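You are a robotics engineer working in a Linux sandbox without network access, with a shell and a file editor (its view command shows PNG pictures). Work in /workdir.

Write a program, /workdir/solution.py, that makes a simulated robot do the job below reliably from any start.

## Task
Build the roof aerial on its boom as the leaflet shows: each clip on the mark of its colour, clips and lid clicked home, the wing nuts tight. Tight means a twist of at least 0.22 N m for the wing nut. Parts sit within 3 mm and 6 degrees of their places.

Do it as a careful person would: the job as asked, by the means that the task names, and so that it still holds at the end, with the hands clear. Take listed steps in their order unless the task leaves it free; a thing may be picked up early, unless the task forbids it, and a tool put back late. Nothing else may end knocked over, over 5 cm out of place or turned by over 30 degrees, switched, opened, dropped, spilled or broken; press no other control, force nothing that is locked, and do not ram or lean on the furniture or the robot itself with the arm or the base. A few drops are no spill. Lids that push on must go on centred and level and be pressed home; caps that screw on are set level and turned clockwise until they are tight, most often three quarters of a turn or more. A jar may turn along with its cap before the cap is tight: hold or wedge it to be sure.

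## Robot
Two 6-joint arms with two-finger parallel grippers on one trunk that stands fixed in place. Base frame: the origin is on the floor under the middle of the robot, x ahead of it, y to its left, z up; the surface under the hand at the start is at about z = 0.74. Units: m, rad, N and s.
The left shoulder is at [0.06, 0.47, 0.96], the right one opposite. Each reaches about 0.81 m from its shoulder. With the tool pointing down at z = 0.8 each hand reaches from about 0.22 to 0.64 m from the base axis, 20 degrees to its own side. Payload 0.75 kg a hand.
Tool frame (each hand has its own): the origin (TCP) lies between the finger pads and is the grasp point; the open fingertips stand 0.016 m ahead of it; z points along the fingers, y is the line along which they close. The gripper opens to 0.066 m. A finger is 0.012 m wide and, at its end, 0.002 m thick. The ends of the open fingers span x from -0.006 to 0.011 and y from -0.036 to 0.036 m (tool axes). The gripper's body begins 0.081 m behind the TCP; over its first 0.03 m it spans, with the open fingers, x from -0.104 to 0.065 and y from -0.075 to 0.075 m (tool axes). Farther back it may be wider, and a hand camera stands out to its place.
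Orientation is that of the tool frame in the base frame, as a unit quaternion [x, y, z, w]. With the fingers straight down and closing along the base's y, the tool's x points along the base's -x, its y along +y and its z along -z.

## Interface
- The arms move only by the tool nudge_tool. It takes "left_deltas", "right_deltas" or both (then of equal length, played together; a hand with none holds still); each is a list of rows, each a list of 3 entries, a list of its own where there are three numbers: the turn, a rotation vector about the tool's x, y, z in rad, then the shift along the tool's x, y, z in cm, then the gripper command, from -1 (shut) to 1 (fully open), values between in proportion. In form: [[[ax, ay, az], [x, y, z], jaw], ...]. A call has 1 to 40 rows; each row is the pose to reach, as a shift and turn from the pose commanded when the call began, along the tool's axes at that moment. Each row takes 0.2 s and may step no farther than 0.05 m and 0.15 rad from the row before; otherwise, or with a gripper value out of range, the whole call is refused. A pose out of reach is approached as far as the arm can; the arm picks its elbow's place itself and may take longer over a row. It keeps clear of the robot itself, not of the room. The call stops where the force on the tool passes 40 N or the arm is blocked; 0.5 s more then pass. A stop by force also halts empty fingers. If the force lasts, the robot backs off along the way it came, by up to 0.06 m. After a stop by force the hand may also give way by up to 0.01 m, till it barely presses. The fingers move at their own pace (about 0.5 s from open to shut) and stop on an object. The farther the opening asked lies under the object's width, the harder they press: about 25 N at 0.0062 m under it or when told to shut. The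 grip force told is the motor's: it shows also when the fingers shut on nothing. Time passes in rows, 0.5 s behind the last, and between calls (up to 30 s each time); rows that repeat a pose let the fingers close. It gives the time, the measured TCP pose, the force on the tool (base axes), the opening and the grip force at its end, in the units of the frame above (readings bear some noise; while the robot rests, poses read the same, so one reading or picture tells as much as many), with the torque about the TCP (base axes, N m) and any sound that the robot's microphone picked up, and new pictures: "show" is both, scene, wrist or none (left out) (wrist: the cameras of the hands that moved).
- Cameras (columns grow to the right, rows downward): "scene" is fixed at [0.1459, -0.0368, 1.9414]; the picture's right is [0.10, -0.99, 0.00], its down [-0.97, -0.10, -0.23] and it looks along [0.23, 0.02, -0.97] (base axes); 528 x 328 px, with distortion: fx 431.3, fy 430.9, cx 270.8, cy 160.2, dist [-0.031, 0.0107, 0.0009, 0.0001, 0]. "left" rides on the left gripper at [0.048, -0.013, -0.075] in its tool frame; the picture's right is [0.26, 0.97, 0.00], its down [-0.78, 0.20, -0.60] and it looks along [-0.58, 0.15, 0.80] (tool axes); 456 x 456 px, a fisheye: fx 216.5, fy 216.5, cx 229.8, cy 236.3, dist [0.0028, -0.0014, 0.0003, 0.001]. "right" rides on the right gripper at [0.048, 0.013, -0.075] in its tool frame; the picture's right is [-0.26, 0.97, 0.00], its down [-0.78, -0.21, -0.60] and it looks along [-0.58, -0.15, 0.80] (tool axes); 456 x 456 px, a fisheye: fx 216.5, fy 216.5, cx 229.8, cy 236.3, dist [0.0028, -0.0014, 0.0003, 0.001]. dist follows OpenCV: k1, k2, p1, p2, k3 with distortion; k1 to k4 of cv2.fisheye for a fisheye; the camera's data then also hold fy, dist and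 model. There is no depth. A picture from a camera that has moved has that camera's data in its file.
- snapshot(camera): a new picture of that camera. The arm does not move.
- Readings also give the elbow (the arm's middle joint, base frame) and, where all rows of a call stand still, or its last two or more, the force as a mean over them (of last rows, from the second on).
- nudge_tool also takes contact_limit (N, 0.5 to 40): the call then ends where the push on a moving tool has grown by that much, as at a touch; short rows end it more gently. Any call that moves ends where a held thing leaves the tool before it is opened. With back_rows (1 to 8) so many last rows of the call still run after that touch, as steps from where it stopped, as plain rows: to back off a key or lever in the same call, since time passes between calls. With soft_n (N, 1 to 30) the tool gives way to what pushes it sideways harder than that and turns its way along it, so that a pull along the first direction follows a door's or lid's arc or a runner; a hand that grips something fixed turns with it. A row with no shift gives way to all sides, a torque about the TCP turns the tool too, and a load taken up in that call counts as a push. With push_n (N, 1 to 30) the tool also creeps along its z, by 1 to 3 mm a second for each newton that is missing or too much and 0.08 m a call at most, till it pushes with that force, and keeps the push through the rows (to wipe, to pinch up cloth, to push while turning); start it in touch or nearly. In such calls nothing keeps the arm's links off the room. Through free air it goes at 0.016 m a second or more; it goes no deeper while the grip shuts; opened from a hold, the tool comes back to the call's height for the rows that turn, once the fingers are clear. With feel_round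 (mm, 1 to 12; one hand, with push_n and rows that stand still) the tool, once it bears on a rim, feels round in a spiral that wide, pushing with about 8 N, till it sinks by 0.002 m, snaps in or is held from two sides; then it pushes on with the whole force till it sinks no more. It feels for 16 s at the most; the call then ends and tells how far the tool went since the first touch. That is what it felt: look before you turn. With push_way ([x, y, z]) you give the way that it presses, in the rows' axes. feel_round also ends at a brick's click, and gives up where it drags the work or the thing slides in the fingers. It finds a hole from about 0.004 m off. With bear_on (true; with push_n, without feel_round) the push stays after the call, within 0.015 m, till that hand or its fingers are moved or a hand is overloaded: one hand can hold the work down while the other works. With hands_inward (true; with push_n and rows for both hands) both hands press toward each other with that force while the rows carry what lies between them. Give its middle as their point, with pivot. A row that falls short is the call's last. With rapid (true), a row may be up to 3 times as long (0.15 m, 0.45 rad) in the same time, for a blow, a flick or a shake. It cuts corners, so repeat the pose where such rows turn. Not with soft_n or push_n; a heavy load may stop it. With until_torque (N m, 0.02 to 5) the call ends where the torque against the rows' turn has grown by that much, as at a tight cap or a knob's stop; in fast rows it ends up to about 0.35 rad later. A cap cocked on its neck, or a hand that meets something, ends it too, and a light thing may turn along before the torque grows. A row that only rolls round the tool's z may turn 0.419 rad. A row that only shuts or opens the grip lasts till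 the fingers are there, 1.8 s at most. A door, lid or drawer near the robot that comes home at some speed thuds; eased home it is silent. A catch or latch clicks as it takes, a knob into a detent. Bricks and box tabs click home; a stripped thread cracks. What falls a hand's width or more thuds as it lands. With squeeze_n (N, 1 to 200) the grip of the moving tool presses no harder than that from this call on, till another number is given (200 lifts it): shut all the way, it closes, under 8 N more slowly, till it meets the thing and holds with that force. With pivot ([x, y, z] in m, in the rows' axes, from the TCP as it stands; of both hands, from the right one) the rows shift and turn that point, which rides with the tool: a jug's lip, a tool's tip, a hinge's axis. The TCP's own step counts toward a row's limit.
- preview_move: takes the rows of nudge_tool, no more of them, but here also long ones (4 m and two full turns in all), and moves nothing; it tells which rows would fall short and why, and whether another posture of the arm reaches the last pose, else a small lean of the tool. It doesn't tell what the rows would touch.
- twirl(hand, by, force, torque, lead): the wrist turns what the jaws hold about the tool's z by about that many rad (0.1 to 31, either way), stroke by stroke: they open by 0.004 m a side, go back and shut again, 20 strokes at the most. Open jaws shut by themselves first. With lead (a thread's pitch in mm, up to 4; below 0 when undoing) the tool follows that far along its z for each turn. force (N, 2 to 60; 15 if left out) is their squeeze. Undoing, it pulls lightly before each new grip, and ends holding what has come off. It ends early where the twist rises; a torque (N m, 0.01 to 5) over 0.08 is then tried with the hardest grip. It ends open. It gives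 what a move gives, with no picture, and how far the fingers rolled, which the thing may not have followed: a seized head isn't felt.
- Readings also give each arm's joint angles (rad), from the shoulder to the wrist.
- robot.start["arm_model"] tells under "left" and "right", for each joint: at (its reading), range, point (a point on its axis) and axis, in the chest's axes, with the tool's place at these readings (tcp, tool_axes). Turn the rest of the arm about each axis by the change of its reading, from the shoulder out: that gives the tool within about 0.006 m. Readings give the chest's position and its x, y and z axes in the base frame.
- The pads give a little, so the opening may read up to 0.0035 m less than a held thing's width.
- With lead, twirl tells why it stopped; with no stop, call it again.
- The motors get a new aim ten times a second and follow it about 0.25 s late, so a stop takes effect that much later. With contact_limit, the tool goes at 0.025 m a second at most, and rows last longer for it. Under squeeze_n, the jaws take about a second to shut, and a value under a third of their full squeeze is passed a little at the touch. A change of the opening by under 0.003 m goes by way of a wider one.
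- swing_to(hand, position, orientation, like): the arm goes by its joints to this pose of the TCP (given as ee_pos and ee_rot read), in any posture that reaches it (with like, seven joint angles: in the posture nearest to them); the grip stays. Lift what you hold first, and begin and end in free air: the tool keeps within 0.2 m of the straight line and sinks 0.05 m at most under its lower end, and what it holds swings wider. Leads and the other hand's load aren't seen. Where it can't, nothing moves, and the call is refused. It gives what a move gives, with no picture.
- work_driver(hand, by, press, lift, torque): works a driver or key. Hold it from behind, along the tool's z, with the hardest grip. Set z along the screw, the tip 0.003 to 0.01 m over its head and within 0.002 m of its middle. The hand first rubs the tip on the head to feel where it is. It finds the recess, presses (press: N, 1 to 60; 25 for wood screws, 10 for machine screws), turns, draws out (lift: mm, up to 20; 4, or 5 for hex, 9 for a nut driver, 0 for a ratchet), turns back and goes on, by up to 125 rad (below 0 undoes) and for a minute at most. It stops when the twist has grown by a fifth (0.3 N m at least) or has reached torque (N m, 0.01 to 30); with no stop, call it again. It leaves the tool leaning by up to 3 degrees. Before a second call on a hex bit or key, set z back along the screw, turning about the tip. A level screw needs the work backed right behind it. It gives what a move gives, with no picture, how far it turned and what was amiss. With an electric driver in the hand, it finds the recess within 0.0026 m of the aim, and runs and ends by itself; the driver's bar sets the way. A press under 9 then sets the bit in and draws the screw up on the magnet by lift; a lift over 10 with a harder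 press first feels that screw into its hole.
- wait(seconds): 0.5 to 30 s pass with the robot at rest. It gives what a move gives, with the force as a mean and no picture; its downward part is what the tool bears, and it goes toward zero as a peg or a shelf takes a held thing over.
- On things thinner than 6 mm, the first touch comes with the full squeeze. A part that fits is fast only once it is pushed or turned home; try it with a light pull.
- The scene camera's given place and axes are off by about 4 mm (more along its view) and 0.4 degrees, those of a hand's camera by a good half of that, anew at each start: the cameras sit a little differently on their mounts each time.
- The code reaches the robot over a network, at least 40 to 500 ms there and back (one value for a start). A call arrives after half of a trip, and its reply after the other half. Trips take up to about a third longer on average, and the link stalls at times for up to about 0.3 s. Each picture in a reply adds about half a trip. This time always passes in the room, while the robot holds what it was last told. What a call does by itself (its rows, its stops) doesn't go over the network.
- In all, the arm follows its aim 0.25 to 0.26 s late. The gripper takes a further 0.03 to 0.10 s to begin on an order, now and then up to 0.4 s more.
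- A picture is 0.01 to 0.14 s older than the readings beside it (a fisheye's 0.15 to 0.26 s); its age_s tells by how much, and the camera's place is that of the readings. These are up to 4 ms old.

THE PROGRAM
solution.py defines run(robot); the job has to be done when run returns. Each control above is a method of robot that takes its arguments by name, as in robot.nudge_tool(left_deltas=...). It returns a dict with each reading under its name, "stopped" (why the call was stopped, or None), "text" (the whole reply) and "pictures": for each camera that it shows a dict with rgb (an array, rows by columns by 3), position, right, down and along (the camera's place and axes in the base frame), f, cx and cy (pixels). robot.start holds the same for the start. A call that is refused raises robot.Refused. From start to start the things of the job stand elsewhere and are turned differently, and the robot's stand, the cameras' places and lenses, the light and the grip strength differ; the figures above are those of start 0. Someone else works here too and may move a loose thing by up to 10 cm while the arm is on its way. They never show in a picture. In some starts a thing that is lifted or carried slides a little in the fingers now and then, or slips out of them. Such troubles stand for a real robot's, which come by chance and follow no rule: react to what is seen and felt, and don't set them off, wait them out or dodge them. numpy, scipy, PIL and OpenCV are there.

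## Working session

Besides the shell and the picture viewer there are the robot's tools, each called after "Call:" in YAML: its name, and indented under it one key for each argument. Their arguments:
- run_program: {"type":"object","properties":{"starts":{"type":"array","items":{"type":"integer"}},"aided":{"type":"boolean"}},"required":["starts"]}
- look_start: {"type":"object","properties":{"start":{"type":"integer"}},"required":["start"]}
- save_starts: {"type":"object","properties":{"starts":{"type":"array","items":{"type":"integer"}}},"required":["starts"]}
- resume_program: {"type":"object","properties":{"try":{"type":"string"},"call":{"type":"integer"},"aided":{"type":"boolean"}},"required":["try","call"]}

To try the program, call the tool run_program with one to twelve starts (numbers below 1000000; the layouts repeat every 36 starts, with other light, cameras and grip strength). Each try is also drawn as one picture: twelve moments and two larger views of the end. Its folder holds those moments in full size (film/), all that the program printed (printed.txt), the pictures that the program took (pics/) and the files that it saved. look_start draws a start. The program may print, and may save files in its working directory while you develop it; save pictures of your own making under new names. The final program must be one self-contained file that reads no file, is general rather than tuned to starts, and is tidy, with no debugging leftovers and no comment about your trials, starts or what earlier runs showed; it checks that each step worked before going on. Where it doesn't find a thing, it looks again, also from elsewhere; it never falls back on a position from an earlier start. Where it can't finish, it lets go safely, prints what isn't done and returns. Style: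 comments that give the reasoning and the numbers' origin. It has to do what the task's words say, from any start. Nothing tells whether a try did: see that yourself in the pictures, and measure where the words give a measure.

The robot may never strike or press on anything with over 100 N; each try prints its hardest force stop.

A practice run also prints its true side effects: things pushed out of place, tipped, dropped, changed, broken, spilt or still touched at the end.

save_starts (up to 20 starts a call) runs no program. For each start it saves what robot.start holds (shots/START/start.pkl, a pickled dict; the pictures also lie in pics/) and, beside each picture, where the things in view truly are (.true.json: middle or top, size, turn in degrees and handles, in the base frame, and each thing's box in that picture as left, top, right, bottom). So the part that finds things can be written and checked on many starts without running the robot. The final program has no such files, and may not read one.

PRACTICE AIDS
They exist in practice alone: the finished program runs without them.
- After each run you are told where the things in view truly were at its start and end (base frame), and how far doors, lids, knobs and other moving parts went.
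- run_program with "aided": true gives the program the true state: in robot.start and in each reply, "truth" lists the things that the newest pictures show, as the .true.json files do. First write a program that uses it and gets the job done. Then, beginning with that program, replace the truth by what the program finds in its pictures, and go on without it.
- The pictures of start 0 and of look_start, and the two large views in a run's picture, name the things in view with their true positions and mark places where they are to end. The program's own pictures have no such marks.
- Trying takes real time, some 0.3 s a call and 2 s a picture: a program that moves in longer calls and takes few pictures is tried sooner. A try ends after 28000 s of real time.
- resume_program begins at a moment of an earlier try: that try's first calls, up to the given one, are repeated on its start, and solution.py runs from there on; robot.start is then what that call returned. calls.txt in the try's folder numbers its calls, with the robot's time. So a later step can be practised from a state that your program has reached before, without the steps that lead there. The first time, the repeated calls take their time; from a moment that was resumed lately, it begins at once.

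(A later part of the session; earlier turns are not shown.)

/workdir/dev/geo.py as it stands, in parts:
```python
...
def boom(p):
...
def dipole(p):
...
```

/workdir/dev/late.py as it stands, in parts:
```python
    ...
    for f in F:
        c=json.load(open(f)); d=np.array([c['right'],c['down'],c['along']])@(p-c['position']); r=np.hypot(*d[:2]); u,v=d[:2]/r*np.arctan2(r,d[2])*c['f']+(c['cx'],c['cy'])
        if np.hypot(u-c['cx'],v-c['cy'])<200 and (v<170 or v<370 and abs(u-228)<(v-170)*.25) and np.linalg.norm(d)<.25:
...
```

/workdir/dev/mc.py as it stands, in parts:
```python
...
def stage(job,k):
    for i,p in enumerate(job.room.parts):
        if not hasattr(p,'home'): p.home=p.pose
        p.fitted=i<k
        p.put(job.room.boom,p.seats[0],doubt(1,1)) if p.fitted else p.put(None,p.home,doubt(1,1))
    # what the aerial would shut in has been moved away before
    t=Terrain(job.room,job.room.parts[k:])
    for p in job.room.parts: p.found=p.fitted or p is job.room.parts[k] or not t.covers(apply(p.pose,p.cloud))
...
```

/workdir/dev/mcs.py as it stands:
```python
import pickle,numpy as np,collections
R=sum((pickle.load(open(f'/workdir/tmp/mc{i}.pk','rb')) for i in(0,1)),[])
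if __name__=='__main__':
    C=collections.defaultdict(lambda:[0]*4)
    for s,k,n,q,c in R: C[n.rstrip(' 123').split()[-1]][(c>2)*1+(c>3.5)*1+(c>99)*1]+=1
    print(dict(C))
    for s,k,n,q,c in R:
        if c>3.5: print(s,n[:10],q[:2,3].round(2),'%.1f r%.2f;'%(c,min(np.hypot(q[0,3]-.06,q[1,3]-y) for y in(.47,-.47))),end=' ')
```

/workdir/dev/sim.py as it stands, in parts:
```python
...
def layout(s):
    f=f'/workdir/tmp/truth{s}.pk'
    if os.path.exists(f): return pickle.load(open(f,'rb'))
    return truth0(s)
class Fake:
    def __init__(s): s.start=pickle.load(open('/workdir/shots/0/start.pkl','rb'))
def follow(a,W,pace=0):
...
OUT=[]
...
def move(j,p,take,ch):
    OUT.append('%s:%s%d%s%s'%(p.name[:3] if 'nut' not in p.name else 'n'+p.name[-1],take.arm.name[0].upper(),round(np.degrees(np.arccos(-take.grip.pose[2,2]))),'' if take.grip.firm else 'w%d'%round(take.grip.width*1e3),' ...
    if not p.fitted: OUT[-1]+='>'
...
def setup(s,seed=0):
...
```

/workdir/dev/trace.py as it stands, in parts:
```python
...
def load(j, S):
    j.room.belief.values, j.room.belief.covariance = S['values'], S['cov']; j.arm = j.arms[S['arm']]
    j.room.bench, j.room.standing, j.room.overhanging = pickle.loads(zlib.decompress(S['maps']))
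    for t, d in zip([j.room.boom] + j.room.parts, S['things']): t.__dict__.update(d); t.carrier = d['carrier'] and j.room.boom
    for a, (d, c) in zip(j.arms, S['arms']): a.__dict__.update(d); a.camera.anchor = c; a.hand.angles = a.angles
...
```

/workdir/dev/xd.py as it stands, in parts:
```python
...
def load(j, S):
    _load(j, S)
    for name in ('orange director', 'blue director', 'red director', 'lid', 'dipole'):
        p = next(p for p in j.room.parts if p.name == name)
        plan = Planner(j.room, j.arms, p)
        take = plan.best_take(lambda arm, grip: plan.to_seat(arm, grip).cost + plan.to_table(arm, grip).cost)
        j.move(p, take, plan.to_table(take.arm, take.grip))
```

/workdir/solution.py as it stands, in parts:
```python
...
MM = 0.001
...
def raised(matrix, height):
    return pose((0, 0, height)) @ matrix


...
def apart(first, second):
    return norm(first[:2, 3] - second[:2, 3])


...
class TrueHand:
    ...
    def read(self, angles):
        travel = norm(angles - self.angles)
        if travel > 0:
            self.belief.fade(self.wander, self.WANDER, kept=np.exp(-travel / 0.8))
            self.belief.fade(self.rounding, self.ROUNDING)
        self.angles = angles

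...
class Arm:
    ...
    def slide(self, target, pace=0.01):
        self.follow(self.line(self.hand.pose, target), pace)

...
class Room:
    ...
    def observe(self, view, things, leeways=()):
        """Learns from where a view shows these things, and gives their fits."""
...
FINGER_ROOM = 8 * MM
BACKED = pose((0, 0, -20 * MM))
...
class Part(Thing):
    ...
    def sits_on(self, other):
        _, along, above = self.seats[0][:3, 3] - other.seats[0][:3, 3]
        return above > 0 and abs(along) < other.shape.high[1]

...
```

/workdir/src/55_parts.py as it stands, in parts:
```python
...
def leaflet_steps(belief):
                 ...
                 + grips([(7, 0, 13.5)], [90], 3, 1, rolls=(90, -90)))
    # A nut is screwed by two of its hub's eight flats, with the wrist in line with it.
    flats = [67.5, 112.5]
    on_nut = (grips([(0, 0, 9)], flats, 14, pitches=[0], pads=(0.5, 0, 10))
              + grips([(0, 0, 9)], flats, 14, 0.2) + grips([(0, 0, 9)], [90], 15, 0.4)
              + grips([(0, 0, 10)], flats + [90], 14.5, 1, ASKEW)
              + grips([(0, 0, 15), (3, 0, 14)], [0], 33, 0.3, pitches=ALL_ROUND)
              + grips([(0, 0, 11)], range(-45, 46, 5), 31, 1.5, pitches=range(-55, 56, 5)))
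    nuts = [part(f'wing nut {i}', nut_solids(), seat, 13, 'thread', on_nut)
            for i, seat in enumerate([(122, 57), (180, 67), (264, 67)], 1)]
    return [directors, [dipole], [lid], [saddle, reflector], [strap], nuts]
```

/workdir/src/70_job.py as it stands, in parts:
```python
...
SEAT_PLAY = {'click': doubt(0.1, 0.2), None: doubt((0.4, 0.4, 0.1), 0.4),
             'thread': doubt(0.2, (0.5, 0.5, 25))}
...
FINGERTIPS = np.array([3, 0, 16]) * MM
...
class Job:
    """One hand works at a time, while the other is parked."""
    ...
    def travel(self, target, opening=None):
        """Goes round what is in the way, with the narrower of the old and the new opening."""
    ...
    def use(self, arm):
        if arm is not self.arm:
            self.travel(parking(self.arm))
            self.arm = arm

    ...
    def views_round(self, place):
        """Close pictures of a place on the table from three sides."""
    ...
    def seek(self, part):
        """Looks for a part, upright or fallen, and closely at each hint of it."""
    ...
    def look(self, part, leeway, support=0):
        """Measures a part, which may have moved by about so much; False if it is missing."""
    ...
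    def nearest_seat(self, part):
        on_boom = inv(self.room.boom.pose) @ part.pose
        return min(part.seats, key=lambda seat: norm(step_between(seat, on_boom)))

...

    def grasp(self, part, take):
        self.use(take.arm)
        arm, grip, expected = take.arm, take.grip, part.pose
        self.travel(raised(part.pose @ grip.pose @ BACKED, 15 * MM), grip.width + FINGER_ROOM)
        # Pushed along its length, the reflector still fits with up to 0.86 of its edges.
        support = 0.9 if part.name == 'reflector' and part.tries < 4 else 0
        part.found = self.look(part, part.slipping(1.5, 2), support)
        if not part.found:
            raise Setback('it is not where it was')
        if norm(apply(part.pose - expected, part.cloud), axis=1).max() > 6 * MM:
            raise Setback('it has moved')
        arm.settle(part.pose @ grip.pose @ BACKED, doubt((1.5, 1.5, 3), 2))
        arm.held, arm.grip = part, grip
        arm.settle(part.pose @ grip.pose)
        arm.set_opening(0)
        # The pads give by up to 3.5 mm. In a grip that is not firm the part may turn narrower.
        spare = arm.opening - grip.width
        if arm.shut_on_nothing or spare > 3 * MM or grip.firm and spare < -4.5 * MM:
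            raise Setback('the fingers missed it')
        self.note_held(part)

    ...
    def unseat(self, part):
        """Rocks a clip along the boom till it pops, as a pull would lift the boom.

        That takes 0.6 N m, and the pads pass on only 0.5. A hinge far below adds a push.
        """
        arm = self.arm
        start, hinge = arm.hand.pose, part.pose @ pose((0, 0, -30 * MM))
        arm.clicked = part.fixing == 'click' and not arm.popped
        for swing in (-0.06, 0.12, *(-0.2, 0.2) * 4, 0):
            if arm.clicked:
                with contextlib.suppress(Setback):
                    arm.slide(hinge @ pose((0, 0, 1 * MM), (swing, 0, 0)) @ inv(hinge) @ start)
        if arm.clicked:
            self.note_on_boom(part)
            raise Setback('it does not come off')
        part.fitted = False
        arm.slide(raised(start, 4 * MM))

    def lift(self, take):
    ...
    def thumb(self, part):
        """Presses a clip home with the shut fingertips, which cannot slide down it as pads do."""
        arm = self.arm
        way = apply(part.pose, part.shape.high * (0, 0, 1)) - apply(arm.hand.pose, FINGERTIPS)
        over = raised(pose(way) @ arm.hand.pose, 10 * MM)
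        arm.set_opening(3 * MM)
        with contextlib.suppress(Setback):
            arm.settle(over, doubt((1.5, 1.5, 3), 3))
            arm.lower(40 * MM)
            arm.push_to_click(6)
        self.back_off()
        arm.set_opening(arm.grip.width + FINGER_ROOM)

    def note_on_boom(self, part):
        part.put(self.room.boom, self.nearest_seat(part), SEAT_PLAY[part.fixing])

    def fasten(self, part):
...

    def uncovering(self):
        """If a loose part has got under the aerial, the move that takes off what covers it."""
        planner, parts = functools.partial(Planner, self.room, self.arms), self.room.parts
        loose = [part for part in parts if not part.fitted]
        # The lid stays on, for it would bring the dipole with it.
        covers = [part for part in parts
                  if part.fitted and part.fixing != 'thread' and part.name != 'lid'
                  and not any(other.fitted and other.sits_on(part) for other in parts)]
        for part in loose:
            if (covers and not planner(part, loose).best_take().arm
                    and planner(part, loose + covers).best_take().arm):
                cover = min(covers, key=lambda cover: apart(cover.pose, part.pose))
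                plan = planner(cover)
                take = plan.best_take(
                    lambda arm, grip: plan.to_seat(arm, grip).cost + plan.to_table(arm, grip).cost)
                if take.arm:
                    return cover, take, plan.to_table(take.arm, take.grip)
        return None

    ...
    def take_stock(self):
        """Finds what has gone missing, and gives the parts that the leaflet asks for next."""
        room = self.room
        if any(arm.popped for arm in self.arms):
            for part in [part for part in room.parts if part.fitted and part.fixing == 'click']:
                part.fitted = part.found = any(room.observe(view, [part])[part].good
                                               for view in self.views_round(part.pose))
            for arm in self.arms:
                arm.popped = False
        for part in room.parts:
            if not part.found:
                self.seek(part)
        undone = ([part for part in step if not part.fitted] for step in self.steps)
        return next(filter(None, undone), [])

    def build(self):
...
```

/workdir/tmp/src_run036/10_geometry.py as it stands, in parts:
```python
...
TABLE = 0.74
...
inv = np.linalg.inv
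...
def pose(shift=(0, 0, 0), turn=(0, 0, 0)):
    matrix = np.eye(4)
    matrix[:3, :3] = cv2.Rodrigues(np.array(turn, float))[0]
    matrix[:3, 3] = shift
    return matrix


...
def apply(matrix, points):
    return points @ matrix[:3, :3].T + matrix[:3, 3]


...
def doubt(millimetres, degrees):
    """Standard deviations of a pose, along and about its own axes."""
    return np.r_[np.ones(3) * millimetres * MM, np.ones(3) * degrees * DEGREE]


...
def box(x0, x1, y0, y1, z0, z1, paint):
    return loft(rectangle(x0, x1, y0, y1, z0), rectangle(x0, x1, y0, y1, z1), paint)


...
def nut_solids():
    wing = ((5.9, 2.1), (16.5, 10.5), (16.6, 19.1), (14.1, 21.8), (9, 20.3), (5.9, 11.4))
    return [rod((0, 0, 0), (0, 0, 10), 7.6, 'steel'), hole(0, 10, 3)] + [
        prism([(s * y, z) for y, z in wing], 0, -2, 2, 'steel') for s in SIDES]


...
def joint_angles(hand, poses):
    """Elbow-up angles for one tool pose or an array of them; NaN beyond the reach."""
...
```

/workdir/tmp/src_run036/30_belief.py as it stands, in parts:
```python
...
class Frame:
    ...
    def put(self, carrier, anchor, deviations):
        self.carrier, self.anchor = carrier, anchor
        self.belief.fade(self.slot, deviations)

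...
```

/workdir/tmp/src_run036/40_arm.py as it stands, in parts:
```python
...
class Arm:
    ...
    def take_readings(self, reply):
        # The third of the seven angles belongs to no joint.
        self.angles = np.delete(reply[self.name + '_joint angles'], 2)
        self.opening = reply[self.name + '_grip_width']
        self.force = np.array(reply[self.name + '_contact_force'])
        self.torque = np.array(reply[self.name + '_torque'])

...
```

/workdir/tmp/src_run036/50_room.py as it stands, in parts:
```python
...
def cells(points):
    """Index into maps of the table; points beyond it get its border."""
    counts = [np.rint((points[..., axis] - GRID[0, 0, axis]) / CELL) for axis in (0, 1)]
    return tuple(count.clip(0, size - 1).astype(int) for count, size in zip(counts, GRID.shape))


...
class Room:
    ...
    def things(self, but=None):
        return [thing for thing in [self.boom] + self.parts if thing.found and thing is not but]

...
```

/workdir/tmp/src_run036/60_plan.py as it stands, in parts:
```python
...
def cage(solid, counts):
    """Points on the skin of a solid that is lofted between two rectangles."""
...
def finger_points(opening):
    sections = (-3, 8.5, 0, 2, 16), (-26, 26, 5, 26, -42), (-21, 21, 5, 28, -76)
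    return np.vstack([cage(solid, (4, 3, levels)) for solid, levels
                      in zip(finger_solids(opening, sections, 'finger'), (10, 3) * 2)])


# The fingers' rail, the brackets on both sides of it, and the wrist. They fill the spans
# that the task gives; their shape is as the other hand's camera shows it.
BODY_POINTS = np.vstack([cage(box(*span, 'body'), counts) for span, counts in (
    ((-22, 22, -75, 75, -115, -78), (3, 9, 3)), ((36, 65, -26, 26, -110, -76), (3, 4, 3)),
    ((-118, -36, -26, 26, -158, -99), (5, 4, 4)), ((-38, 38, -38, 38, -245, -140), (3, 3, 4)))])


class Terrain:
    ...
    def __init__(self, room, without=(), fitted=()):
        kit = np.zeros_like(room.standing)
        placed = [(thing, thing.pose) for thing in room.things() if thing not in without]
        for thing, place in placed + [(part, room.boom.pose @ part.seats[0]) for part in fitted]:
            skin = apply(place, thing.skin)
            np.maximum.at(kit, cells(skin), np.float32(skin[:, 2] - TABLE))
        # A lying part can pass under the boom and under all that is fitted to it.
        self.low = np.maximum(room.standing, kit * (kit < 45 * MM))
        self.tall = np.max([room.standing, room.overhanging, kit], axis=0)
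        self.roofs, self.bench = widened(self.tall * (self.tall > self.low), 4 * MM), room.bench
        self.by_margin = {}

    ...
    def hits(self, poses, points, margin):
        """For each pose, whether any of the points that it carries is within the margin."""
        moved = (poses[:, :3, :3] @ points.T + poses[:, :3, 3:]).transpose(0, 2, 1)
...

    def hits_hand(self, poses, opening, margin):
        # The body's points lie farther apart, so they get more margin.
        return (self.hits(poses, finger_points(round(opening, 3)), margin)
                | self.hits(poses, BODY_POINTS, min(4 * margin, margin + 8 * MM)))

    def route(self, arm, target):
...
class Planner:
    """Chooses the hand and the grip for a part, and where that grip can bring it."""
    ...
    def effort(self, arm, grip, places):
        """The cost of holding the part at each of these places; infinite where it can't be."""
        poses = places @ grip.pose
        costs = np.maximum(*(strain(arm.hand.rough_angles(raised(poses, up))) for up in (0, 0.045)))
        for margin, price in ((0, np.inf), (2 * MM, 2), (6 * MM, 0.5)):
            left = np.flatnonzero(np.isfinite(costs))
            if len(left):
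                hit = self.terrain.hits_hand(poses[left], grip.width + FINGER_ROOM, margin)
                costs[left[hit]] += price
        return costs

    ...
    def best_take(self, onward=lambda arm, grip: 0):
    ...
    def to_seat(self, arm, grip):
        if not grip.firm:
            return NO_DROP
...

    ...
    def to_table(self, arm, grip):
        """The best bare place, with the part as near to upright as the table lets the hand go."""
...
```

```bash
cd /workdir/dev; cat > t29.py <<'E'
from mc import *
from scipy.spatial import cKDTree
np.set_printoptions(suppress=True,precision=0,linewidth=200)
job=setup(14);room=job.room;stage(job,6);p=room.parts[6]
print([t for t in layout(14) if 'leaf' in t['name']])
S=pickle.load(open('/workdir/shots/0/start.pkl','rb'))
def cam(n):
    c=json.load(open(f'/workdir/runs/045_start122/pics/{n:03d}_right.json'));M=np.eye(4);M[:3,:3]=np.transpose([c['right'],c['down'],c['along']]);M[:3,3]=c['position'];return M
for n in(459,503,616):
    H=cam(n)@inv(job.arms[1].camera.local);print(n,H[:3,3]*1e3,'x',H[:3,0]*100,'y',H[:3,1]*100,'z',H[:3,2]*100,np.degrees(joint_angles('right',H)))
dense=np.vstack([cage(box(*s,'b'),(25,40,20)) for s in((-22,22,-75,75,-115,-78),(36,65,-26,26,-110,-76),(-118,-36,-26,26,-158,-99),(-38,38,-38,38,-245,-140))])
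for x,y,a in((.683,-.079,-135),(.685,-.11,-148),(.68,-.11,-145),(.675,-.105,-145),(.68,-.09,-140)):
    p.put(None,pose((x,y,TABLE),(0,0,np.radians(a+90))),doubt(1,1))
    for wo in((),[room.parts[3]]):
        P=Planner(room,job.arms,p,wo);t=P.best_take()
        if not t.arm: print(x,y,a,'none');continue
        H=p.pose@t.grip.pose;B=apply(H,dense)
        d=[(cKDTree(th.surface).query(B)[0].min()*1e3,th.name) for th in room.things(p) if th not in wo]
        print(x,y,a,len(wo),'%.1f'%t.cost,t.arm.name,H[:3,3]*1e3,'y',H[:3,1]*100,'z',H[:3,2]*100,'%.0f %s'%min(d),len(t.way_out))
print(room.standing[cells(np.array([[x,-.1] for x in np.arange(.66,.78,.01)]))]*1e3)
E
python t29.py; sed -n '400,480p' ../runs/045_start122/calls.txt | awk '{printf "%s:%s%s ", $1,$2,substr($4,1,1)}'
```

```text
[]
459 [643. -93. 801.] x [ 62. -75.  21.] y [-52. -60. -60.] z [ 58.  27. -77.] [ 35.  59.  52. -13.  30. -90.]
503 [642. -84. 798.] x [ 72. -69.   8.] y [-51. -60. -62.] z [ 47.  40. -78.] [  32.   61.   48.    9.   33. -112.]
616 [ 688. -144.  799.] x [-72.  69.  -7.] y [42. 52. 75.] z [ 55.  51. -66.] [23. 61. 54. 39. 23. 35.]
0.683 -0.079 -135 none
0.683 -0.079 -135 none
0.685 -0.11 -148 none
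0.685 -0.11 -148 none
0.68 -0.11 -145 none
0.68 -0.11 -145 none
0.675 -0.105 -145 none
0.675 -0.105 -145 none
0.68 -0.09 -140 none
0.68 -0.09 -140 none
[  0.   0.   0.   0.  16.  44.  71.  99. 126. 154. 181. 209.]
400:683.4n 401:688.5n 402:688.6s 403:694.1n 404:698.4n 405:700.0n 406:700.1s 407:702.3n 408:702.4s 409:704.9n 410:705.0s 411:707.8n 412:707.9s 413:714.0n 414:721.0n 415:721.1s 416:723.6n 417:724.8n 418:726.0n 419:727.2n 420:728.4n 421:729.4n 422:730.6n 423:731.8n 424:733.4n 425:734.6n 426:735.8n 427:736.8n 428:737.8n 429:738.8n 430:739.8n 431:740.8n 432:742.3n 433:743.3n 434:744.8n 435:746.6n 436:748.0n 437:753.5n 438:757.2n 439:757.3s 440:761.0n 441:764.7n 442:766.3n 443:766.3s 444:768.7n 445:768.7s 446:771.3n 447:771.3s 448:783.6n 449:783.6s 450:788.0n 451:788.0s 452:792.3n 453:792.3s 454:804.6n 455:807.2n 456:807.2s 457:809.2n 458:810.2n 459:811.2n 460:812.2n 461:813.2n 462:814.2n 463:815.2n 464:816.2n 465:817.7n 466:827.6n 467:829.2n 468:829.3s 469:831.5n 470:832.5n 471:833.5n 472:834.5n 473:835.7n 474:837.1n 475:838.3n 476:839.5n 477:841.1n 478:842.3n 479:843.7n 480:844.8n 
```

```bash
cd /workdir; python - <<'E'
import cv2,numpy as np
I=[(255*(cv2.imread(f'runs/045_start122/pics/{n}_right.png')/255.)**.7).astype(np.uint8) for n in(409,459,503,495,616,691)]
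cv2.imwrite('tmp/a.png',np.vstack([np.hstack(I[:3]),np.hstack(I[3:])]))
E
```

```text
(no output)
```

View /workdir/tmp/a.png

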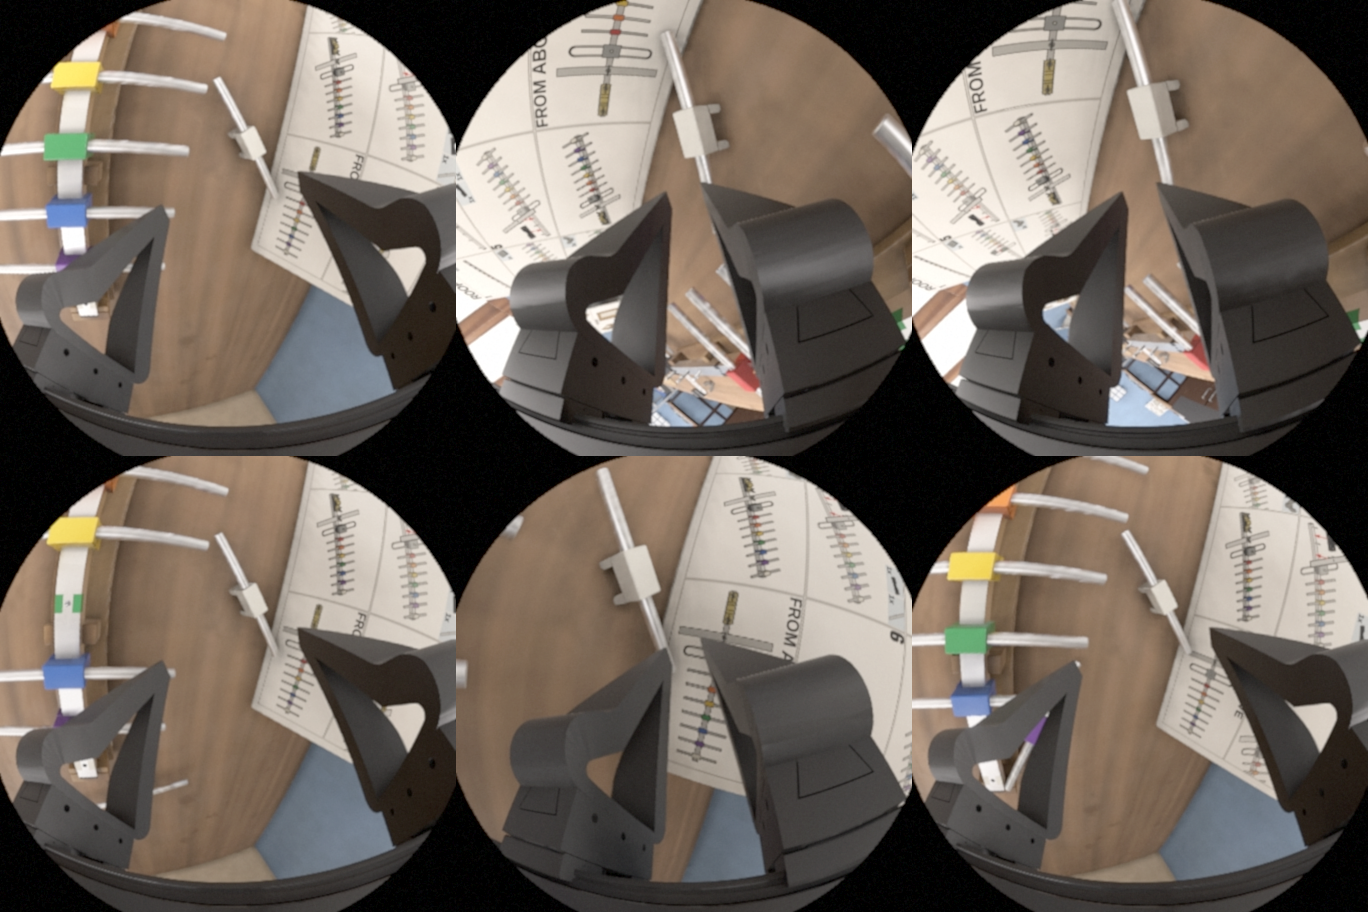

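```bash
cd /workdir; cp -r src tmp/src_run045; python - <<'E'
def sub(f,a,b):
    s=open('src/'+f).read(); assert s.count(a)==1,(f,a,s.count(a)); open('src/'+f,'w').write(s.replace(a,b))
sub('60_plan.py','''# The fingers' rail, the brackets on both sides of it, and the wrist. They fill the spans
# that the task gives; their shape is as the other hand's camera shows it.
BODY_POINTS = np.vstack([cage(box(*span, 'body'), counts) for span, counts in (
    ((-22, 22, -75, 75, -115, -78), (3, 9, 3)), ((36, 65, -26, 26, -110, -76), (3, 4, 3)),
    ((-118, -36, -26, 26, -158, -99), (5, 4, 4)), ((-38, 38, -38, 38, -245, -140), (3, 3, 4)))])
''','''# The fingers' rail, the brackets on both sides of it, and the wrist. They fill the spans
# that the task gives; their shape is as the other hand's camera shows it.
BODY = (((-22, 22, -75, 75, -115, -78), (3, 9, 3)), ((36, 65, -26, 26, -110, -76), (3, 4, 3)),
        ((-118, -36, -26, 26, -158, -99), (5, 4, 4)), ((-38, 38, -38, 38, -245, -140), (3, 3, 4)))
BODY_POINTS, BODY_MESH = (np.vstack([cage(box(*span, 'body'), np.multiply(counts, fineness))
                                     for span, counts in BODY]) for fineness in (1, 3))
''')
sub('60_plan.py','''        return (self.hits(poses, finger_points(round(opening, 3)), margin)
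                | self.hits(poses, BODY_POINTS, min(4 * margin, margin + 8 * MM)))
''','''        hit = (self.hits(poses, finger_points(round(opening, 3)), margin)
               | self.hits(poses, BODY_POINTS, min(4 * margin, margin + 8 * MM)))
        if margin < 2 * MM:
            # A rod would fit between them, so a near miss is checked on a finer mesh.
            near = np.flatnonzero(~hit)[self.hits(poses[~hit], BODY_POINTS, 8 * MM)]
            hit[near] = self.hits(poses[near], BODY_MESH, 4 * margin)
        return hit
''')
sub('60_plan.py','''((0, np.inf), (2 * MM, 2), (6 * MM, 0.5)):
            left = np.flatnonzero(np.isfinite(costs))
            if len(left):
                hit = self.terrain.hits_hand(poses[left], grip.width + FINGER_ROOM, margin)
                costs[left[hit]] += price
''','''XX''')
sub('60_plan.py','''        for margin, price in XX''','''        close = np.flatnonzero(np.isfinite(costs))
        for margin, price in ((6 * MM, 0.5), (2 * MM, 2), (1 * MM, 2), (0, np.inf)):
            if len(close):
                hit = self.terrain.hits_hand(poses[close], grip.width + FINGER_ROOM, margin)
                close = close[hit]
                costs[close] += price
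''')
sub('70_job.py','''        for part in loose:
            if (covers and not planner(part, loose).best_take().arm
                    and planner(part, loose + covers).best_take().arm):
                cover = min(covers, key=lambda cover: apart(cover.pose, part.pose))
''','''
        def cost(part, *without):
            return planner(part, loose + list(without)).best_take().cost

        for part in loose:
            # At 4 more, the hand would graze the aerial and might knock a clip off.
            if covers and cost(part) > cost(part, *covers) + 4:
                cover = min(covers, key=lambda cover: min(cost(part, cover), 10)
                            + apart(cover.pose, part.pose))
''')
E
cat src/[0-9]*.py > solution.py; ls runs/*_start86/state* runs/*_start50/state* runs/*_start14/state* 2>/dev/null | tr '\n' ' ' | cut -c1-900; cd dev; cat > t30.py <<'E'
from mc import *
def unseat(j,p): p.fitted=False; OUT.append('OFF')
Job.unseat=unseat
import zlib,glob
M=pickle.loads(zlib.decompress(pickle.load(open(sorted(glob.glob('../runs/*_start86/state*'))[-1],'rb'))['maps']))
for x,y,a in eval(sys.argv[1]):
    job=setup(14);room=job.room;room.bench,room.standing,room.overhanging=M;stage(job,6);p=room.parts[6];job.steps=job.steps[:1]
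    room.parts=[q for q in room.parts if q.found]
    p.put(None,pose((x,y,TABLE),(0,0,np.radians(a+90))),doubt(1,1));OUT.clear();t0=time.time()
    try: job.build();r='ok'
    except (DeadEnd,Setback) as e: r='FAIL %s'%e
    print(x,y,r,'%ds'%(time.time()-t0),' '.join(OUT),flush=True)
print(room.standing[cells(np.array([[x,-.1] for x in np.arange(.66,.78,.01)]))]*1e3)
E
sed -i "s/OUT.append('%s:%s%d%s%s'%(/OUT.append('[%.1f]'%take.cost*(take.cost>2)+'%s:%s%d%s%s'%(/" sim.py; sed -i 's/\*(take.cost>2)/*int(take.cost>2)/' sim.py
time (timeout 100 python t30.py '[(.683,-.079,-135)]' & timeout 100 python t30.py '[(.68,-.085,-140)]'; wait)
```

```text
runs/030_start86/state101.pk runs/030_start86/state129.pk runs/030_start86/state147.pk runs/030_start86/state180.pk runs/030_start86/state199.pk runs/030_start86/state226.pk runs/030_start86/state270.pk runs/030_start86/state295.pk runs/030_start86/state35.pk runs/030_start86/state354.pk runs/030_start86/state383.pk runs/030_start86/state407.pk runs/030_start86/state429.pk runs/030_start86/state464.pk runs/030_start86/state521.pk runs/030_start86/state651.pk runs/030_start86/state69.pk runs/030_start86/state691.pk runs/030_start86/state712.pk runs/030_start86/state743.pk runs/030_start86/state746.pk runs/030_start86/state861.pk runs/030_start86/state878.pk runs/030_start86/state901.pk runs/030_start86/state926.pk runs/030_start86/state946.pk runs/031_start86/state108.pk runs/031_start86/state145.pk runs/031_start86/state171.pk runs/031_start86/state215.pk runs/031_start86/state237.pk run
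0.683 -0.079 ok 37s [3.5]yel:R20 OFF> [2.8]gre:R10 OFF> [2.6]blu:R0 OFF> [5.9]whi:R51w8> yel:R20 gre:R10 blu:R0 whi:R0
[  0.         0.         0.         0.         0.         0.
  10.98991   38.464684  65.93945   93.41423  120.88901  148.36378 ]
0.68 -0.085 ok 41s [3.5]yel:R20 OFF> [2.8]gre:R10 OFF> [2.6]blu:R0 OFF> yel:R20 [3.7]whi:R51w8> gre:R10s5 blu:R0 whi:R0
[  0.         0.         0.         0.         0.         0.
  10.98991   38.464684  65.93945   93.41423  120.88901  148.36378 ]
real	0m44.144s
user	1m21.822s
sys	0m0.990s
```

```bash
cd /workdir; python - <<'E'
def sub(f,a,b):
    s=open('src/'+f).read(); assert s.count(a)==1,(f,a,s.count(a)); open('src/'+f,'w').write(s.replace(a,b))
J='70_job.py'
sub(J,'''            if covers and cost(part) > cost(part, *covers) + 4:
''','''            if covers and (now := cost(part)) > 4 and now > cost(part, *covers) + 4:
''')
sub(J,'''    def grasp(self, part, take):
        self.use(take.arm)
        arm, grip, expected = take.arm, take.grip, part.pose
        self.travel(raised(part.pose @ grip.pose @ BACKED, 15 * MM), grip.width + FINGER_ROOM)
''','''    def approach(self, part, take):
        self.use(take.arm)
        self.arm.grip = grip = take.grip
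        self.travel(raised(part.pose @ grip.pose @ BACKED, 15 * MM), grip.width + FINGER_ROOM)

    def grasp(self, part, take):
        arm, grip, expected = take.arm, take.grip, part.pose
        self.approach(part, take)
''')
sub(J,'''        arm.held, arm.grip = part, grip
''','''        arm.held = part
''')
sub(J,'''        part.fitted = False
        arm.slide(raised(start, 4 * MM))
''','''        part.fitted = arm.popped = False
        arm.slide(raised(start, 4 * MM))
''')
sub(J,'''    def note_on_boom(self, part):
''','''    def thumb_again(self, part):
        take = Planner(self.room, self.arms, part).best_take()
        if take.arm:
            with contextlib.suppress(Setback):
                self.approach(part, take)
                self.look(part, SEAT_PLAY['click'])
                self.arm.clicked = False
                self.thumb(part)

    def note_on_boom(self, part):
''')
sub(J,'''    def uncovering(self):
        """If a loose part has got under the aerial, the move that takes off what covers it."""
        planner, parts = functools.partial(Planner, self.room, self.arms), self.room.parts
        loose = [part for part in parts if not part.fitted]
        # The lid stays on, for it would bring the dipole with it.
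        covers = [part for part in parts
                  if part.fitted and part.fixing != 'thread' and part.name != 'lid'
                  and not any(other.fitted and other.sits_on(part) for other in parts)]
''','''    def uppermost(self):
        fitted = [part for part in self.room.parts if part.fitted]
        return [part for part in fitted if not any(other.sits_on(part) for other in fitted)]

    def uncovering(self):
        """If a loose part has got under the aerial, the move that takes off what covers it."""
        planner = functools.partial(Planner, self.room, self.arms)
        loose = [part for part in self.room.parts if not part.fitted]
        # The lid stays on, for it would bring the dipole with it.
        covers = [top for top in self.uppermost() if top.fixing != 'thread' and top.name != 'lid']
''')
sub(J,'''        room = self.room
        if any(arm.popped for arm in self.arms):
            for part in [part for part in room.parts if part.fitted and part.fixing == 'click']:
                part.fitted = part.found = any(room.observe(view, [part])[part].good
                                               for view in self.views_round(part.pose))
            for arm in self.arms:
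                arm.popped = False
        for part in room.parts:
            if not part.found:
                self.seek(part)
''','''        room, popped = self.room, any(arm.popped for arm in self.arms)
        # After a stray pop any clip may have fallen off, or may still sit there, but loose.
        clips = [part for part in room.parts if popped and part.fitted and part.fixing == 'click']
        for arm in self.arms:
            arm.popped = False
        for part in clips:
            part.fitted = part.found = any(room.observe(view, [part])[part].good
                                           for view in self.views_round(part.pose))
        for part in room.parts:
            if not part.found:
                self.seek(part)
        for part in self.uppermost():
            if part in clips:
                self.thumb_again(part)
''')
E
cat src/[0-9]*.py > solution.py; awk 'length>100' solution.py; cd dev; cat > t31.py <<'E'
from mc import *
from mcs import R
job=None;cur=None
for s,k,n,q,c in R:
    if c<3.5 or s%2!=int(sys.argv[1]): continue
    if s!=cur: job=setup(s);cur=s
    room=job.room;stage(job,k);p=room.parts[k];p.put(None,q,doubt(1,1))
    loose=room.parts[k:];cov=[t for t in job.uppermost() if t.fixing!='thread' and t.name!='lid'];N={t.name:t for t in room.parts};out=[]
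    for wo in([],cov,cov+[N['reflector']],cov+[N['reflector'],N['dipole'],N['lid']]):
        out.append(Planner(room,job.arms,p,loose+wo).best_take().cost)
        if out[-1]<3.5:break
    if len(out)>2 or out[-1]>3.5: print(s,n[:10],(apply(inv(room.boom.pose),q[:3,3])[:2]*1e3).round(),*['%.1f'%c for c in out])
E
time (timeout 100 python t31.py 0 & timeout 100 python t31.py 1; wait)
```

```text
1 wing nut 2 [122. 107.] inf inf 1.1
1 wing nut 2 [ 42. 126.] inf inf 0.8
1 wing nut 3 [-117.   42.] 7.1 6.5 6.5 0.0
5 saddle [-185.  559.] 4.1 4.1 4.1 4.1
9 wing nut 2 [ 58. 116.] inf inf 0.5
19 wing nut 3 [-41. 154.] inf inf 0.4
19 wing nut 3 [-106.  129.] inf inf 0.0
27 saddle [-33. 557.] inf inf inf inf
27 wing nut 1 [87. 83.] inf inf inf 0.9
29 yellow dir [ 307. -351.] inf inf inf inf
29 wing nut 1 [-118.   48.] 6.4 6.4 6.4 0.0
35 blue direc [ 335. -417.] inf inf inf inf
0 wing nut 2 [258. 292.] inf inf inf inf
6 wing nut 1 [-102.   51.] inf inf inf 0.0
10 wing nut 1 [-83.  81.] inf inf inf 0.0
12 saddle [-250.  470.] inf inf inf inf
16 wing nut 3 [-92. 107.] inf inf 0.4
16 wing nut 3 [-97.  74.] inf inf inf 0.0
16 wing nut 3 [-140.  105.] inf inf 0.0
16 wing nut 3 [-116.   85.] inf inf 1.6
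18 yellow dir [ 246. -334.] inf inf inf inf
24 wing nut 2 [-104.   76.] inf inf inf 0.0
24 wing nut 3 [ 47. 149.] inf inf 0.7
24 wing nut 3 [129. 100.] inf inf 1.8
24 wing nut 3 [ 69. 132.] inf inf 0.1
26 wing nut 2 [105. 126.] inf inf 0.3
26 wing nut 2 [104. 132.] inf inf 0.3
32 yellow dir [ 286. -337.] inf inf inf inf
32 yellow dir [ 278. -307.] inf inf inf inf
34 strap [105. 557.] 4.6 4.6 4.6 4.6
34 wing nut 2 [-154.  124.] 5.9 5.9 0.0
real	1m16.545s
user	2m3.689s
sys	0m6.990s
```

```bash
cd /workdir; python - <<'E'
def sub(f,a,b):
    s=open('src/'+f).read(); assert s.count(a)==1,(f,a,s.count(a)); open('src/'+f,'w').write(s.replace(a,b))
J='70_job.py'
sub(J,'''    def uppermost(self):
        fitted = [part for part in self.room.parts if part.fitted]
''','''    def uppermost(self):
        """The fitted parts that no other holds down. The lid counts as a piece of the dipole."""
        room = self.room
        fitted = [part for part in room.parts if part.fitted and part.carrier is room.boom]
''')
sub(J,'''        # The lid stays on, for it would bring the dipole with it.
        covers = [top for top in self.uppermost() if top.fixing != 'thread' and top.name != 'lid']
''','''        covers = [part for part in self.uppermost() if part.fixing != 'thread']
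''')
sub(J,'''        part.put(self.room.boom, self.nearest_seat(part), SEAT_PLAY[part.fixing])
''','''        """The lid rides on the dipole, as the two would come off together."""
        boom = self.room.boom
        base = next(filter(part.sits_on, self.room.parts)) if part.name == 'lid' else boom
        part.put(base, inv(base.pose) @ boom.pose @ self.nearest_seat(part), SEAT_PLAY[part.fixing])
''')
sub(J,'''        way = apply(part.pose, part.shape.high * (0, 0, 1)) - apply(arm.hand.pose, FINGERTIPS)
''','''        top = next((other for other in self.room.parts if other.carrier is part), part)
        way = apply(top.pose, top.shape.high * (0, 0, 1)) - apply(arm.hand.pose, FINGERTIPS)
''')
sub('60_plan.py','''        placed = [(thing, thing.pose) for thing in room.things() if thing not in without]
''','''        placed = [(thing, thing.pose) for thing in room.things()
                  if not (thing in without or thing.carrier and thing.carrier in without)]
''')
sub('55_parts.py','''    nuts = [part(f'wing nut {i}', nut_solids(), seat, 13, 'thread', on_nut)
            for i, seat in enumerate([(122, 57), (180, 67), (264, 67)], 1)]
''','''    # The reflector's nut comes last, so that it can be lifted off a nut that gets under it.
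    nuts = [part(f'wing nut {i}', nut_solids(), seat, 13, 'thread', on_nut)
            for i, seat in enumerate([(180, 67), (264, 67), (122, 57)], 1)]
''')
E
sed -i "s/t.carrier = d\['carrier'\] and j.room.boom/t.carrier = d['carrier'] and (j.room.boom if d['carrier'] == 'boom' else j.room.parts[7])/" dev/trace.py
cat > dev/xf.py <<'E'


_init = Job.__init__
def patched(j, robot):
    L = pickle.load(open('/workdir/runs/043_start111/log.pkl', 'rb'))
    first = robot.start
    robot.start = L[0][2]; robot.log[0][2].setdefault('clock', 0)
    robot.truth += [next(t for n, k, o in L for t in o.get('truth') or [] if 'boom' in t['name'])]
    _init(j, robot)
    load(j, pickle.load(open('/workdir/runs/043_start111/state655.pk', 'rb')))
    for a in j.arms: a.take_readings(first); a.hand.read(a.angles)
    j.note_on_boom(j.room.parts[8])
Job.__init__ = patched
Job.survey = lambda j: None
_unc = Job.uncovering
TODO = ['dipole', 'reflector']
def forced(j):
    N = {p.name: p for p in j.room.parts}
    if TODO and (TODO[0] == 'dipole' or N['wing nut 2'].fitted):
        if TODO[0] == 'reflector': j.thumb_again(N['dipole'])
        cover = N[TODO.pop(0)]; plan = Planner(j.room, j.arms, cover)
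        take = plan.best_take(lambda arm, grip: plan.to_seat(arm, grip).cost + plan.to_table(arm, grip).cost)
        return cover, take, plan.to_table(take.arm, take.grip)
    return _unc(j)
Job.uncovering = forced
E
grep -E '==' runs/043_start111/trace.txt | tail -7; awk 'length>100' src/*.py; dev/mk.sh trace xf; sed -n 653,657p runs/043_start111/calls.txt; grep -n -B1 -A3 -i "leaflet" src/55_parts.py | head -20
```

```text
528 == t1085 saddle left tilt 0 w32 firm 1 slide 0 cost 0.1 seat
566 == t1139 wing nut 2 left tilt 20 w14 firm 0 slide 0 cost 2.4 table [502. 254.] lean 0
582 == t1170 reflector left tilt 0 w26 firm 1 slide 0 cost 0.5 seat
621 == t1234 strap left tilt 10 w26 firm 1 slide 0 cost 0.2 seat
655 == t1284 wing nut 1 left tilt 0 w14 firm 1 slide 0 cost 1.1 seat
815 == t1534 wing nut 2 left tilt 0 w14 firm 1 slide 0 cost 0.5 seat
991 == t1808 wing nut 3 left tilt 0 w14 firm 1 slide 0 cost 0.5 seat
653 1282.2 s nudge_tool
654 1283.5 s nudge_tool
655 1283.7 s snapshot
656 1288.5 s nudge_tool
657 1292.9 s nudge_tool
96-
97:def leaflet_steps(belief):
98-    """The parts, step by step; within a step the order is free.
99-
100-    The grips that have a cost only serve to move a part, or to right one that has fallen.
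```

Call:
resume_program:
  try: "043_start111"
  call: 655
  aided: true

```text
start 111: the program ran to its end; ended at 2336 s after 682 calls; force stops 0; side effects: none; picture: runs/046_start111/film.png
truly, at the start (base frame, m): flat reflector middle [0.404, 0.351, 0.75], turned -93.0 degrees; mast saddle middle [0.323, 0.249, 0.748], turned 91.0 degrees; mast strap middle [0.573, 0.51, 0.747], turned -106.0 degrees; red director middle [0.423, -0.435, 0.753], turned 26.0 degrees; orange director middle [0.515, -0.531, 0.753], turned 170.0 degrees; yellow director middle [0.659, -0.421, 0.753], turned -142.0 degrees; green director middle [0.317, -0.363, 0.753], turned 7.0 degrees; blue director middle [0.509, -0.144, 0.753], turned 61.0 degrees; purple director middle [0.665, -0.253, 0.753], turned 75.0 degrees; white director middle [0.368, -0.203, 0.753], turned -34.0 degrees; folded dipole middle [0.394, 0.413, 0.758], turned -92.0 degrees; dipole lid middle [0.536, 0.261, 0.752], turned 27.0 degrees; wing nut middle [0.534, 0.023, 0.751], turned -118.0 degrees; wing nut middle [0.383, 0.244, 0.751], turned 171.0 degrees; wing nut middle [0.475, 0.137, 0.751], turned -120.0 degrees; aerial boom middle [0.435, 0.01, 0.792], turned -90.0 degrees
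truly, at the end (base frame, m): flat reflector middle [0.435, 0.131, 0.786], turned -90.0 degrees; mast saddle middle [0.435, 0.232, 0.796], turned 90.0 degrees; mast strap middle [0.435, 0.232, 0.811], turned -90.0 degrees; red director middle [0.435, 0.01, 0.79], turned -90.0 degrees; orange director middle [0.435, -0.034, 0.79], turned 90.0 degrees; yellow director middle [0.435, -0.078, 0.79], turned -90.0 degrees; green director middle [0.435, -0.122, 0.79], turned -90.0 degrees; blue director middle [0.435, -0.166, 0.79], turned 90.0 degrees; purple director middle [0.435, -0.21, 0.79], turned 90.0 degrees; white director middle [0.435, -0.254, 0.79], turned -90.0 degrees; folded dipole middle [0.435, 0.07, 0.794], turned -90.0 degrees; dipole lid middle [0.435, 0.07, 0.819], turned 90.0 degrees; wing nut middle [0.435, 0.132, 0.808], turned 90.0 degrees; wing nut middle [0.435, 0.19, 0.818], turned 84.0 degrees; address label middle [0.399, 0.645, 0.815], turned -90.0 degrees; label feeder middle [0.436, 0.645, 0.777], turned -90.0 degrees
calls 683 pics 44 cpu 52 wall 995 MB 448
```

```bash
cd /workdir; grep -v -E "roll " runs/046_start111/trace.txt | cut -c1-170; uptime; ps aux --sort=-%cpu | head -4 | cut -c1-150
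```

```text
0 == t1284 dipole left tilt 0 w40 firm 1 slide 0 cost 1.2 table [534. 350.] lean 0
3   look free w48.2 boom 0.90 part 0.72 0.36 true [ 0. 60. 54.] -90.0/0 err [ 0.1 -0.1  0. ] 0/0 off [0.  0.  0.3]
15   * pop 
18   look held w39.3 boom 0.91 part 0.82 0.41 true [-1. 62. 97.] -90.0/0 err [ 0.8  0.1 -1.3] 0/1 off [ 2.2 41.7  0.7]
20   look held w39.3 boom 0.00 part 0.87 0.36 true [115. 331.  49.] -105.0/0 err [ 0.5  0.5 -1. ] -0/0 
26   look free w48.2 boom 0.00 part 0.83 0.39 true [114. 338.  18.] -105.0/0 err [0.6 0.3 0.2] 0/0 
26 == t1328 dipole left tilt 0 w40 firm 1 slide 0 cost 0.0 seat
28   look free w48.2 boom 0.00 part 0.85 0.47 true [114. 338.  18.] -105.0/0 err [1.4 0.3 0.2] 0/0 
49   look held w39.3 boom 0.00 part 0.86 0.35 true [113. 339.  57.] -105.0/0 err [1.  1.3 0.2] -0/1 
51   look held w39.3 boom 0.90 part 0.82 0.43 true [ 2. 57. 89.] -90.0/1 err [ 0.6  0.3 -0.4] 1/0 off [ 3.8 34.6  0.4]
61   look held w39.3 boom 0.93 part 0.76 0.46 true [-2. 59. 72.] -90.0/1 err [ 1.2  0.3 -0.1] 0/1 off [ 1.2 17.9  0.7]
63   look held w39.3 boom 0.90 part 0.79 0.45 true [ 0. 60. 71.] -90.0/1 err [ 0.7 -0.2 -0.4] 0/0 off [ 0.7 16.6  0.3]
69   * snap 
69   press True click True Fz [1.1, 0.5, 1.0, 1.5, 3.4, 13.1] [ 0.8 -0.5  0.3]
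74   look free w48.2 boom 0.89 part 0.66 0.34 true [ 0. 60. 54.] -90.0/0 err [ 0.1 -0.  -0. ] 0/0 off [ 0.  -0.   0.2]
74 == t1394 wing nut 1 left tilt 10 w14 firm 0 slide 0 cost 1.8 table [518. 302.] lean 0
77   look free w22.4 boom 0.00 part 0.87 0.50 true [-52. 234.  11.] 171.0/0 err [-0.4 -1.4  0.1] 0/0 
84   look held w12.9 boom 0.00 part 0.91 0.48 true [-53. 234.  48.] 171.0/1 err [-0.3 -0.1  1.3] 1/1 
86   look held w12.9 boom 0.00 part 0.96 0.39 true [ 95. 287.  36.] 134.0/1 err [-1.   1.   0.9] 0/1 
92   look free w22.1 boom 0.00 part 0.88 0.44 true [ 96. 288.  11.] 134.0/0 err [-1.   0.2  0. ] 1/0 
92 == t1425 wing nut 1 left tilt 0 w14 firm 1 slide 0 cost 0.5 seat
94   look free w22.1 boom 0.00 part 0.87 0.48 true [ 96. 288.  11.] 134.0/0 err [ 5.1 -0.6 -0. ] 1/0 
100   look held w12.9 boom 0.00 part 0.81 0.37 true [ 93. 288.  46.] 135.0/0 err [ 6.7 -1.1  0.8] -0/0 
102   look held w12.9 boom 0.00 part 0.81 0.45 true [ -4. 181. 111.] 120.0/0 err [ 1.2 -1.  -1.6] 0/0 off [ 2.9 31.5  0.5]
104   look held w12.9 boom 0.00 part 0.76 0.46 true [ -2. 181.  92.] 120.0/0 err [ 1.6 -1.1 -1.1] 0/0 off [ 0.5 13.   0.3]
110   look held w12.9 boom 0.00 part 0.90 0.41 true [  0. 180.  84.] 120.0/0 err [ 0.8 -0.5 -1.3] 0/0 off [0.9 4.8 0.1]
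110   press True click False Fz [1.5, 1.2, 13.9, 18.6, 14.5] [0.9 4.8 0.1]
223   * None stopped in row 6 (left hand): the torque grew by the amount asked; the commanded
261   tight [-0.01, -0.07, -0.02, 0.12, 0.35, 0.44, 0.53, 0.25]
266   look free w21.5 boom 0.80 part 0.54 0.33 true [  0. 180.  78.] 84.0/0 err [-0.  -0.1 -0.1] -56/0 off [ 0.  -0.   0.1]
266 == t1688 wing nut 2 left tilt 0 w14 firm 1 slide 0 cost 0.5 seat
268   look free w21.5 boom 0.00 part 0.95 0.57 true [ 79. 240.  11.] -90.0/0 err [ 0.6 -0.9 -0.2] -0/0 
281   look held w12.9 boom 0.00 part 0.78 0.30 true [ 77. 241.  49.] -90.0/0 err [ 1.1 -1.1 -0.2] 1/0 
283   look held w12.9 boom 0.00 part 0.90 0.42 true [  0. 263. 107.] 0.0/0 err [ 1.5 -1.  -0.8] 1/0 off [ 2.6 28.3  0.5]
293   look held w12.9 boom 0.00 part 0.85 0.38 true [ -1. 265.  88.] 0.0/1 err [ 1.2 -1.  -1.1] 1/1 off [0.3 9.  0.7]
296   rub [-2.7  1.3] z 829.1 [-3.5  3.1 18. ]
297   rubbed z 829.1 [-1.2  0.6  9.1]
299   look held w12.9 boom 0.00 part 0.92 0.33 true [  0. 264.  84.] 0.0/0 err [ 1.  -0.2 -1.1] 1/1 off [1.1 5.  0.7]
299   press True click False Fz [0.7, 12.7, 18.0, 9.1, 4.9] [1.1 5.  0.7]
408   * None stopped in row 6 (left hand): the torque grew by the amount asked; the commanded
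427   tight [0.09, 0.23, 0.27, 0.33, 0.48, 0.52, 0.59, 0.21]
432   look free w21.8 boom 0.00 part 0.79 0.42 true [  0. 264.  78.] -42.0/0 err [ 0.1 -0.  -0.1] 1/0 off [0.1 0.  0.1]
435   look free w47.9 boom 0.95 part 0.76 0.42 true [ 0. 60. 54.] -90.0/0 err [ 0.2 -0.   0. ] 0/0 off [0.  0.  0.4]
453   thumb False [10.1, 16.2, 17.9, 21.7, 22.0, 28.4, 31.5]
453 == t1985 reflector left tilt 0 w26 firm 1 slide 0 cost 6.6 table [390. 366.] lean 0
456   look free w33.7 boom 0.95 part 0.96 0.68 true [  0. 122.  46.] -90.0/0 err [0.7 0.1 0.6] 0/1 off [0.7 0.1 0.6]
472   look held w25.7 boom 0.97 part 0.91 0.58 true [  0. 124.  87.] -90.0/1 err [ 0.4 -0.2  0.1] 1/1 off [ 2.  40.6  1.1]
474   look held w25.7 boom 0.00 part 1.00 0.57 true [-27. 351.  40.] -105.0/1 err [ 1.  -0.7  0.6] 0/1 
480   look free w33.7 boom 0.00 part 1.00 0.70 true [-32. 355.  10.] -106.0/0 err [1.2 0.1 0.7] 1/0 
480 == t2027 reflector left tilt 0 w26 firm 1 slide 0 cost 0.5 seat
482   look free w33.7 boom 0.00 part 1.00 0.71 true [-32. 355.  10.] -106.0/0 err [1.  0.4 0.8] 1/0 
491   look held w25.7 boom 0.00 part 1.00 0.60 true [-34. 356.  47.] -105.0/0 err [1.  0.3 0.2] 0/1 
493   look held w25.7 boom 0.96 part 0.94 0.57 true [  0. 120.  88.] -90.0/1 err [ 0.6 -0.2  1.5] 0/1 off [ 2.3 43.   0.6]
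503   look held w25.7 boom 0.00 part 0.94 0.61 true [ -1. 123.  66.] -90.0/1 err [ 0.  -0.9  0.6] 1/1 off [ 1.  20.1  0.8]
512   look held w25.7 boom 0.91 part 0.97 0.63 true [  0. 122.  47.] -90.0/1 err [-0.6 -0.8  0.2] 1/1 off [1.2 0.7 1.1]
512   press True click False Fz [1.0, 1.1, 7.7, 9.8, 6.3] [1.2 0.7 1.1]
517   look free w33.7 boom 0.97 part 0.95 0.54 true [  0. 122.  46.] -90.0/0 err [-0.  -0.4  0.5] 1/0 off [0.4 0.  0.4]
517 == t2076 wing nut 3 left tilt 0 w14 firm 1 slide 0 cost 0.5 seat
520   look free w21.8 boom 0.00 part 0.91 0.55 true [142. 286.  11.] 164.0/0 err [ 1.4 -0.2 -0.2] 1/0 
532   look held w12.9 boom 0.00 part 0.86 0.26 true [140. 286.  47.] 164.0/0 err [1.7 0.2 0.2] 0/1 
534   look held w12.9 boom 0.96 part 0.74 0.22 true [  0. 121.  98.] 120.0/1 err [ 0.2 -0.1 -0.6] 1/0 off [ 1.1 29.5  0.2]
537   look held w12.9 boom 1.00 part 0.80 0.14 true [ -1. 123.  82.] 120.0/0 err [ 0.9 -0.5 -0.9] 1/1 off [ 0.5 13.2  0.7]
543   look held w12.9 boom 0.00 part 0.86 0.20 true [  0. 122.  74.] 120.0/0 err [ 0.7 -0.  -1.1] 1/1 off [0.6 5.  0.6]
543   press True click False Fz [1.7, 1.0, 8.4, 14.1, 8.0] [0.6 5.  0.6]
650   * None stopped in row 6 (left hand): the torque grew by the amount asked; the commanded
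676   tight [0.13, 0.11, -0.05, 0.15, 0.39, 0.38, 0.56, 0.26]
681   BADLOOK free w22.1 boom 1.00 part 0.56 0.14 true [  0. 122.  68.] 90.0/0 err [ 0.  -0.  -0.1] -60/0 off [0. 0. 0.]
 10:46:26 up 21:36,  0 users,  load average: 0.34, 0.14, 0.21
USER       PID %CPU %MEM    VSZ   RSS TTY      STAT START   TIME COMMAND
root     29847  0.7  0.0      0     0 ?        I    10:46   0:00 [kworker/0:2-virtio_vsock]
root         1  0.5  0.3  68552 15788 ?        S<Ll Dec23   7:14 /process_api --firecracker-init --addr 0.0.0.0:2024 --max-ws-buffer-size 32768 --bloc
```

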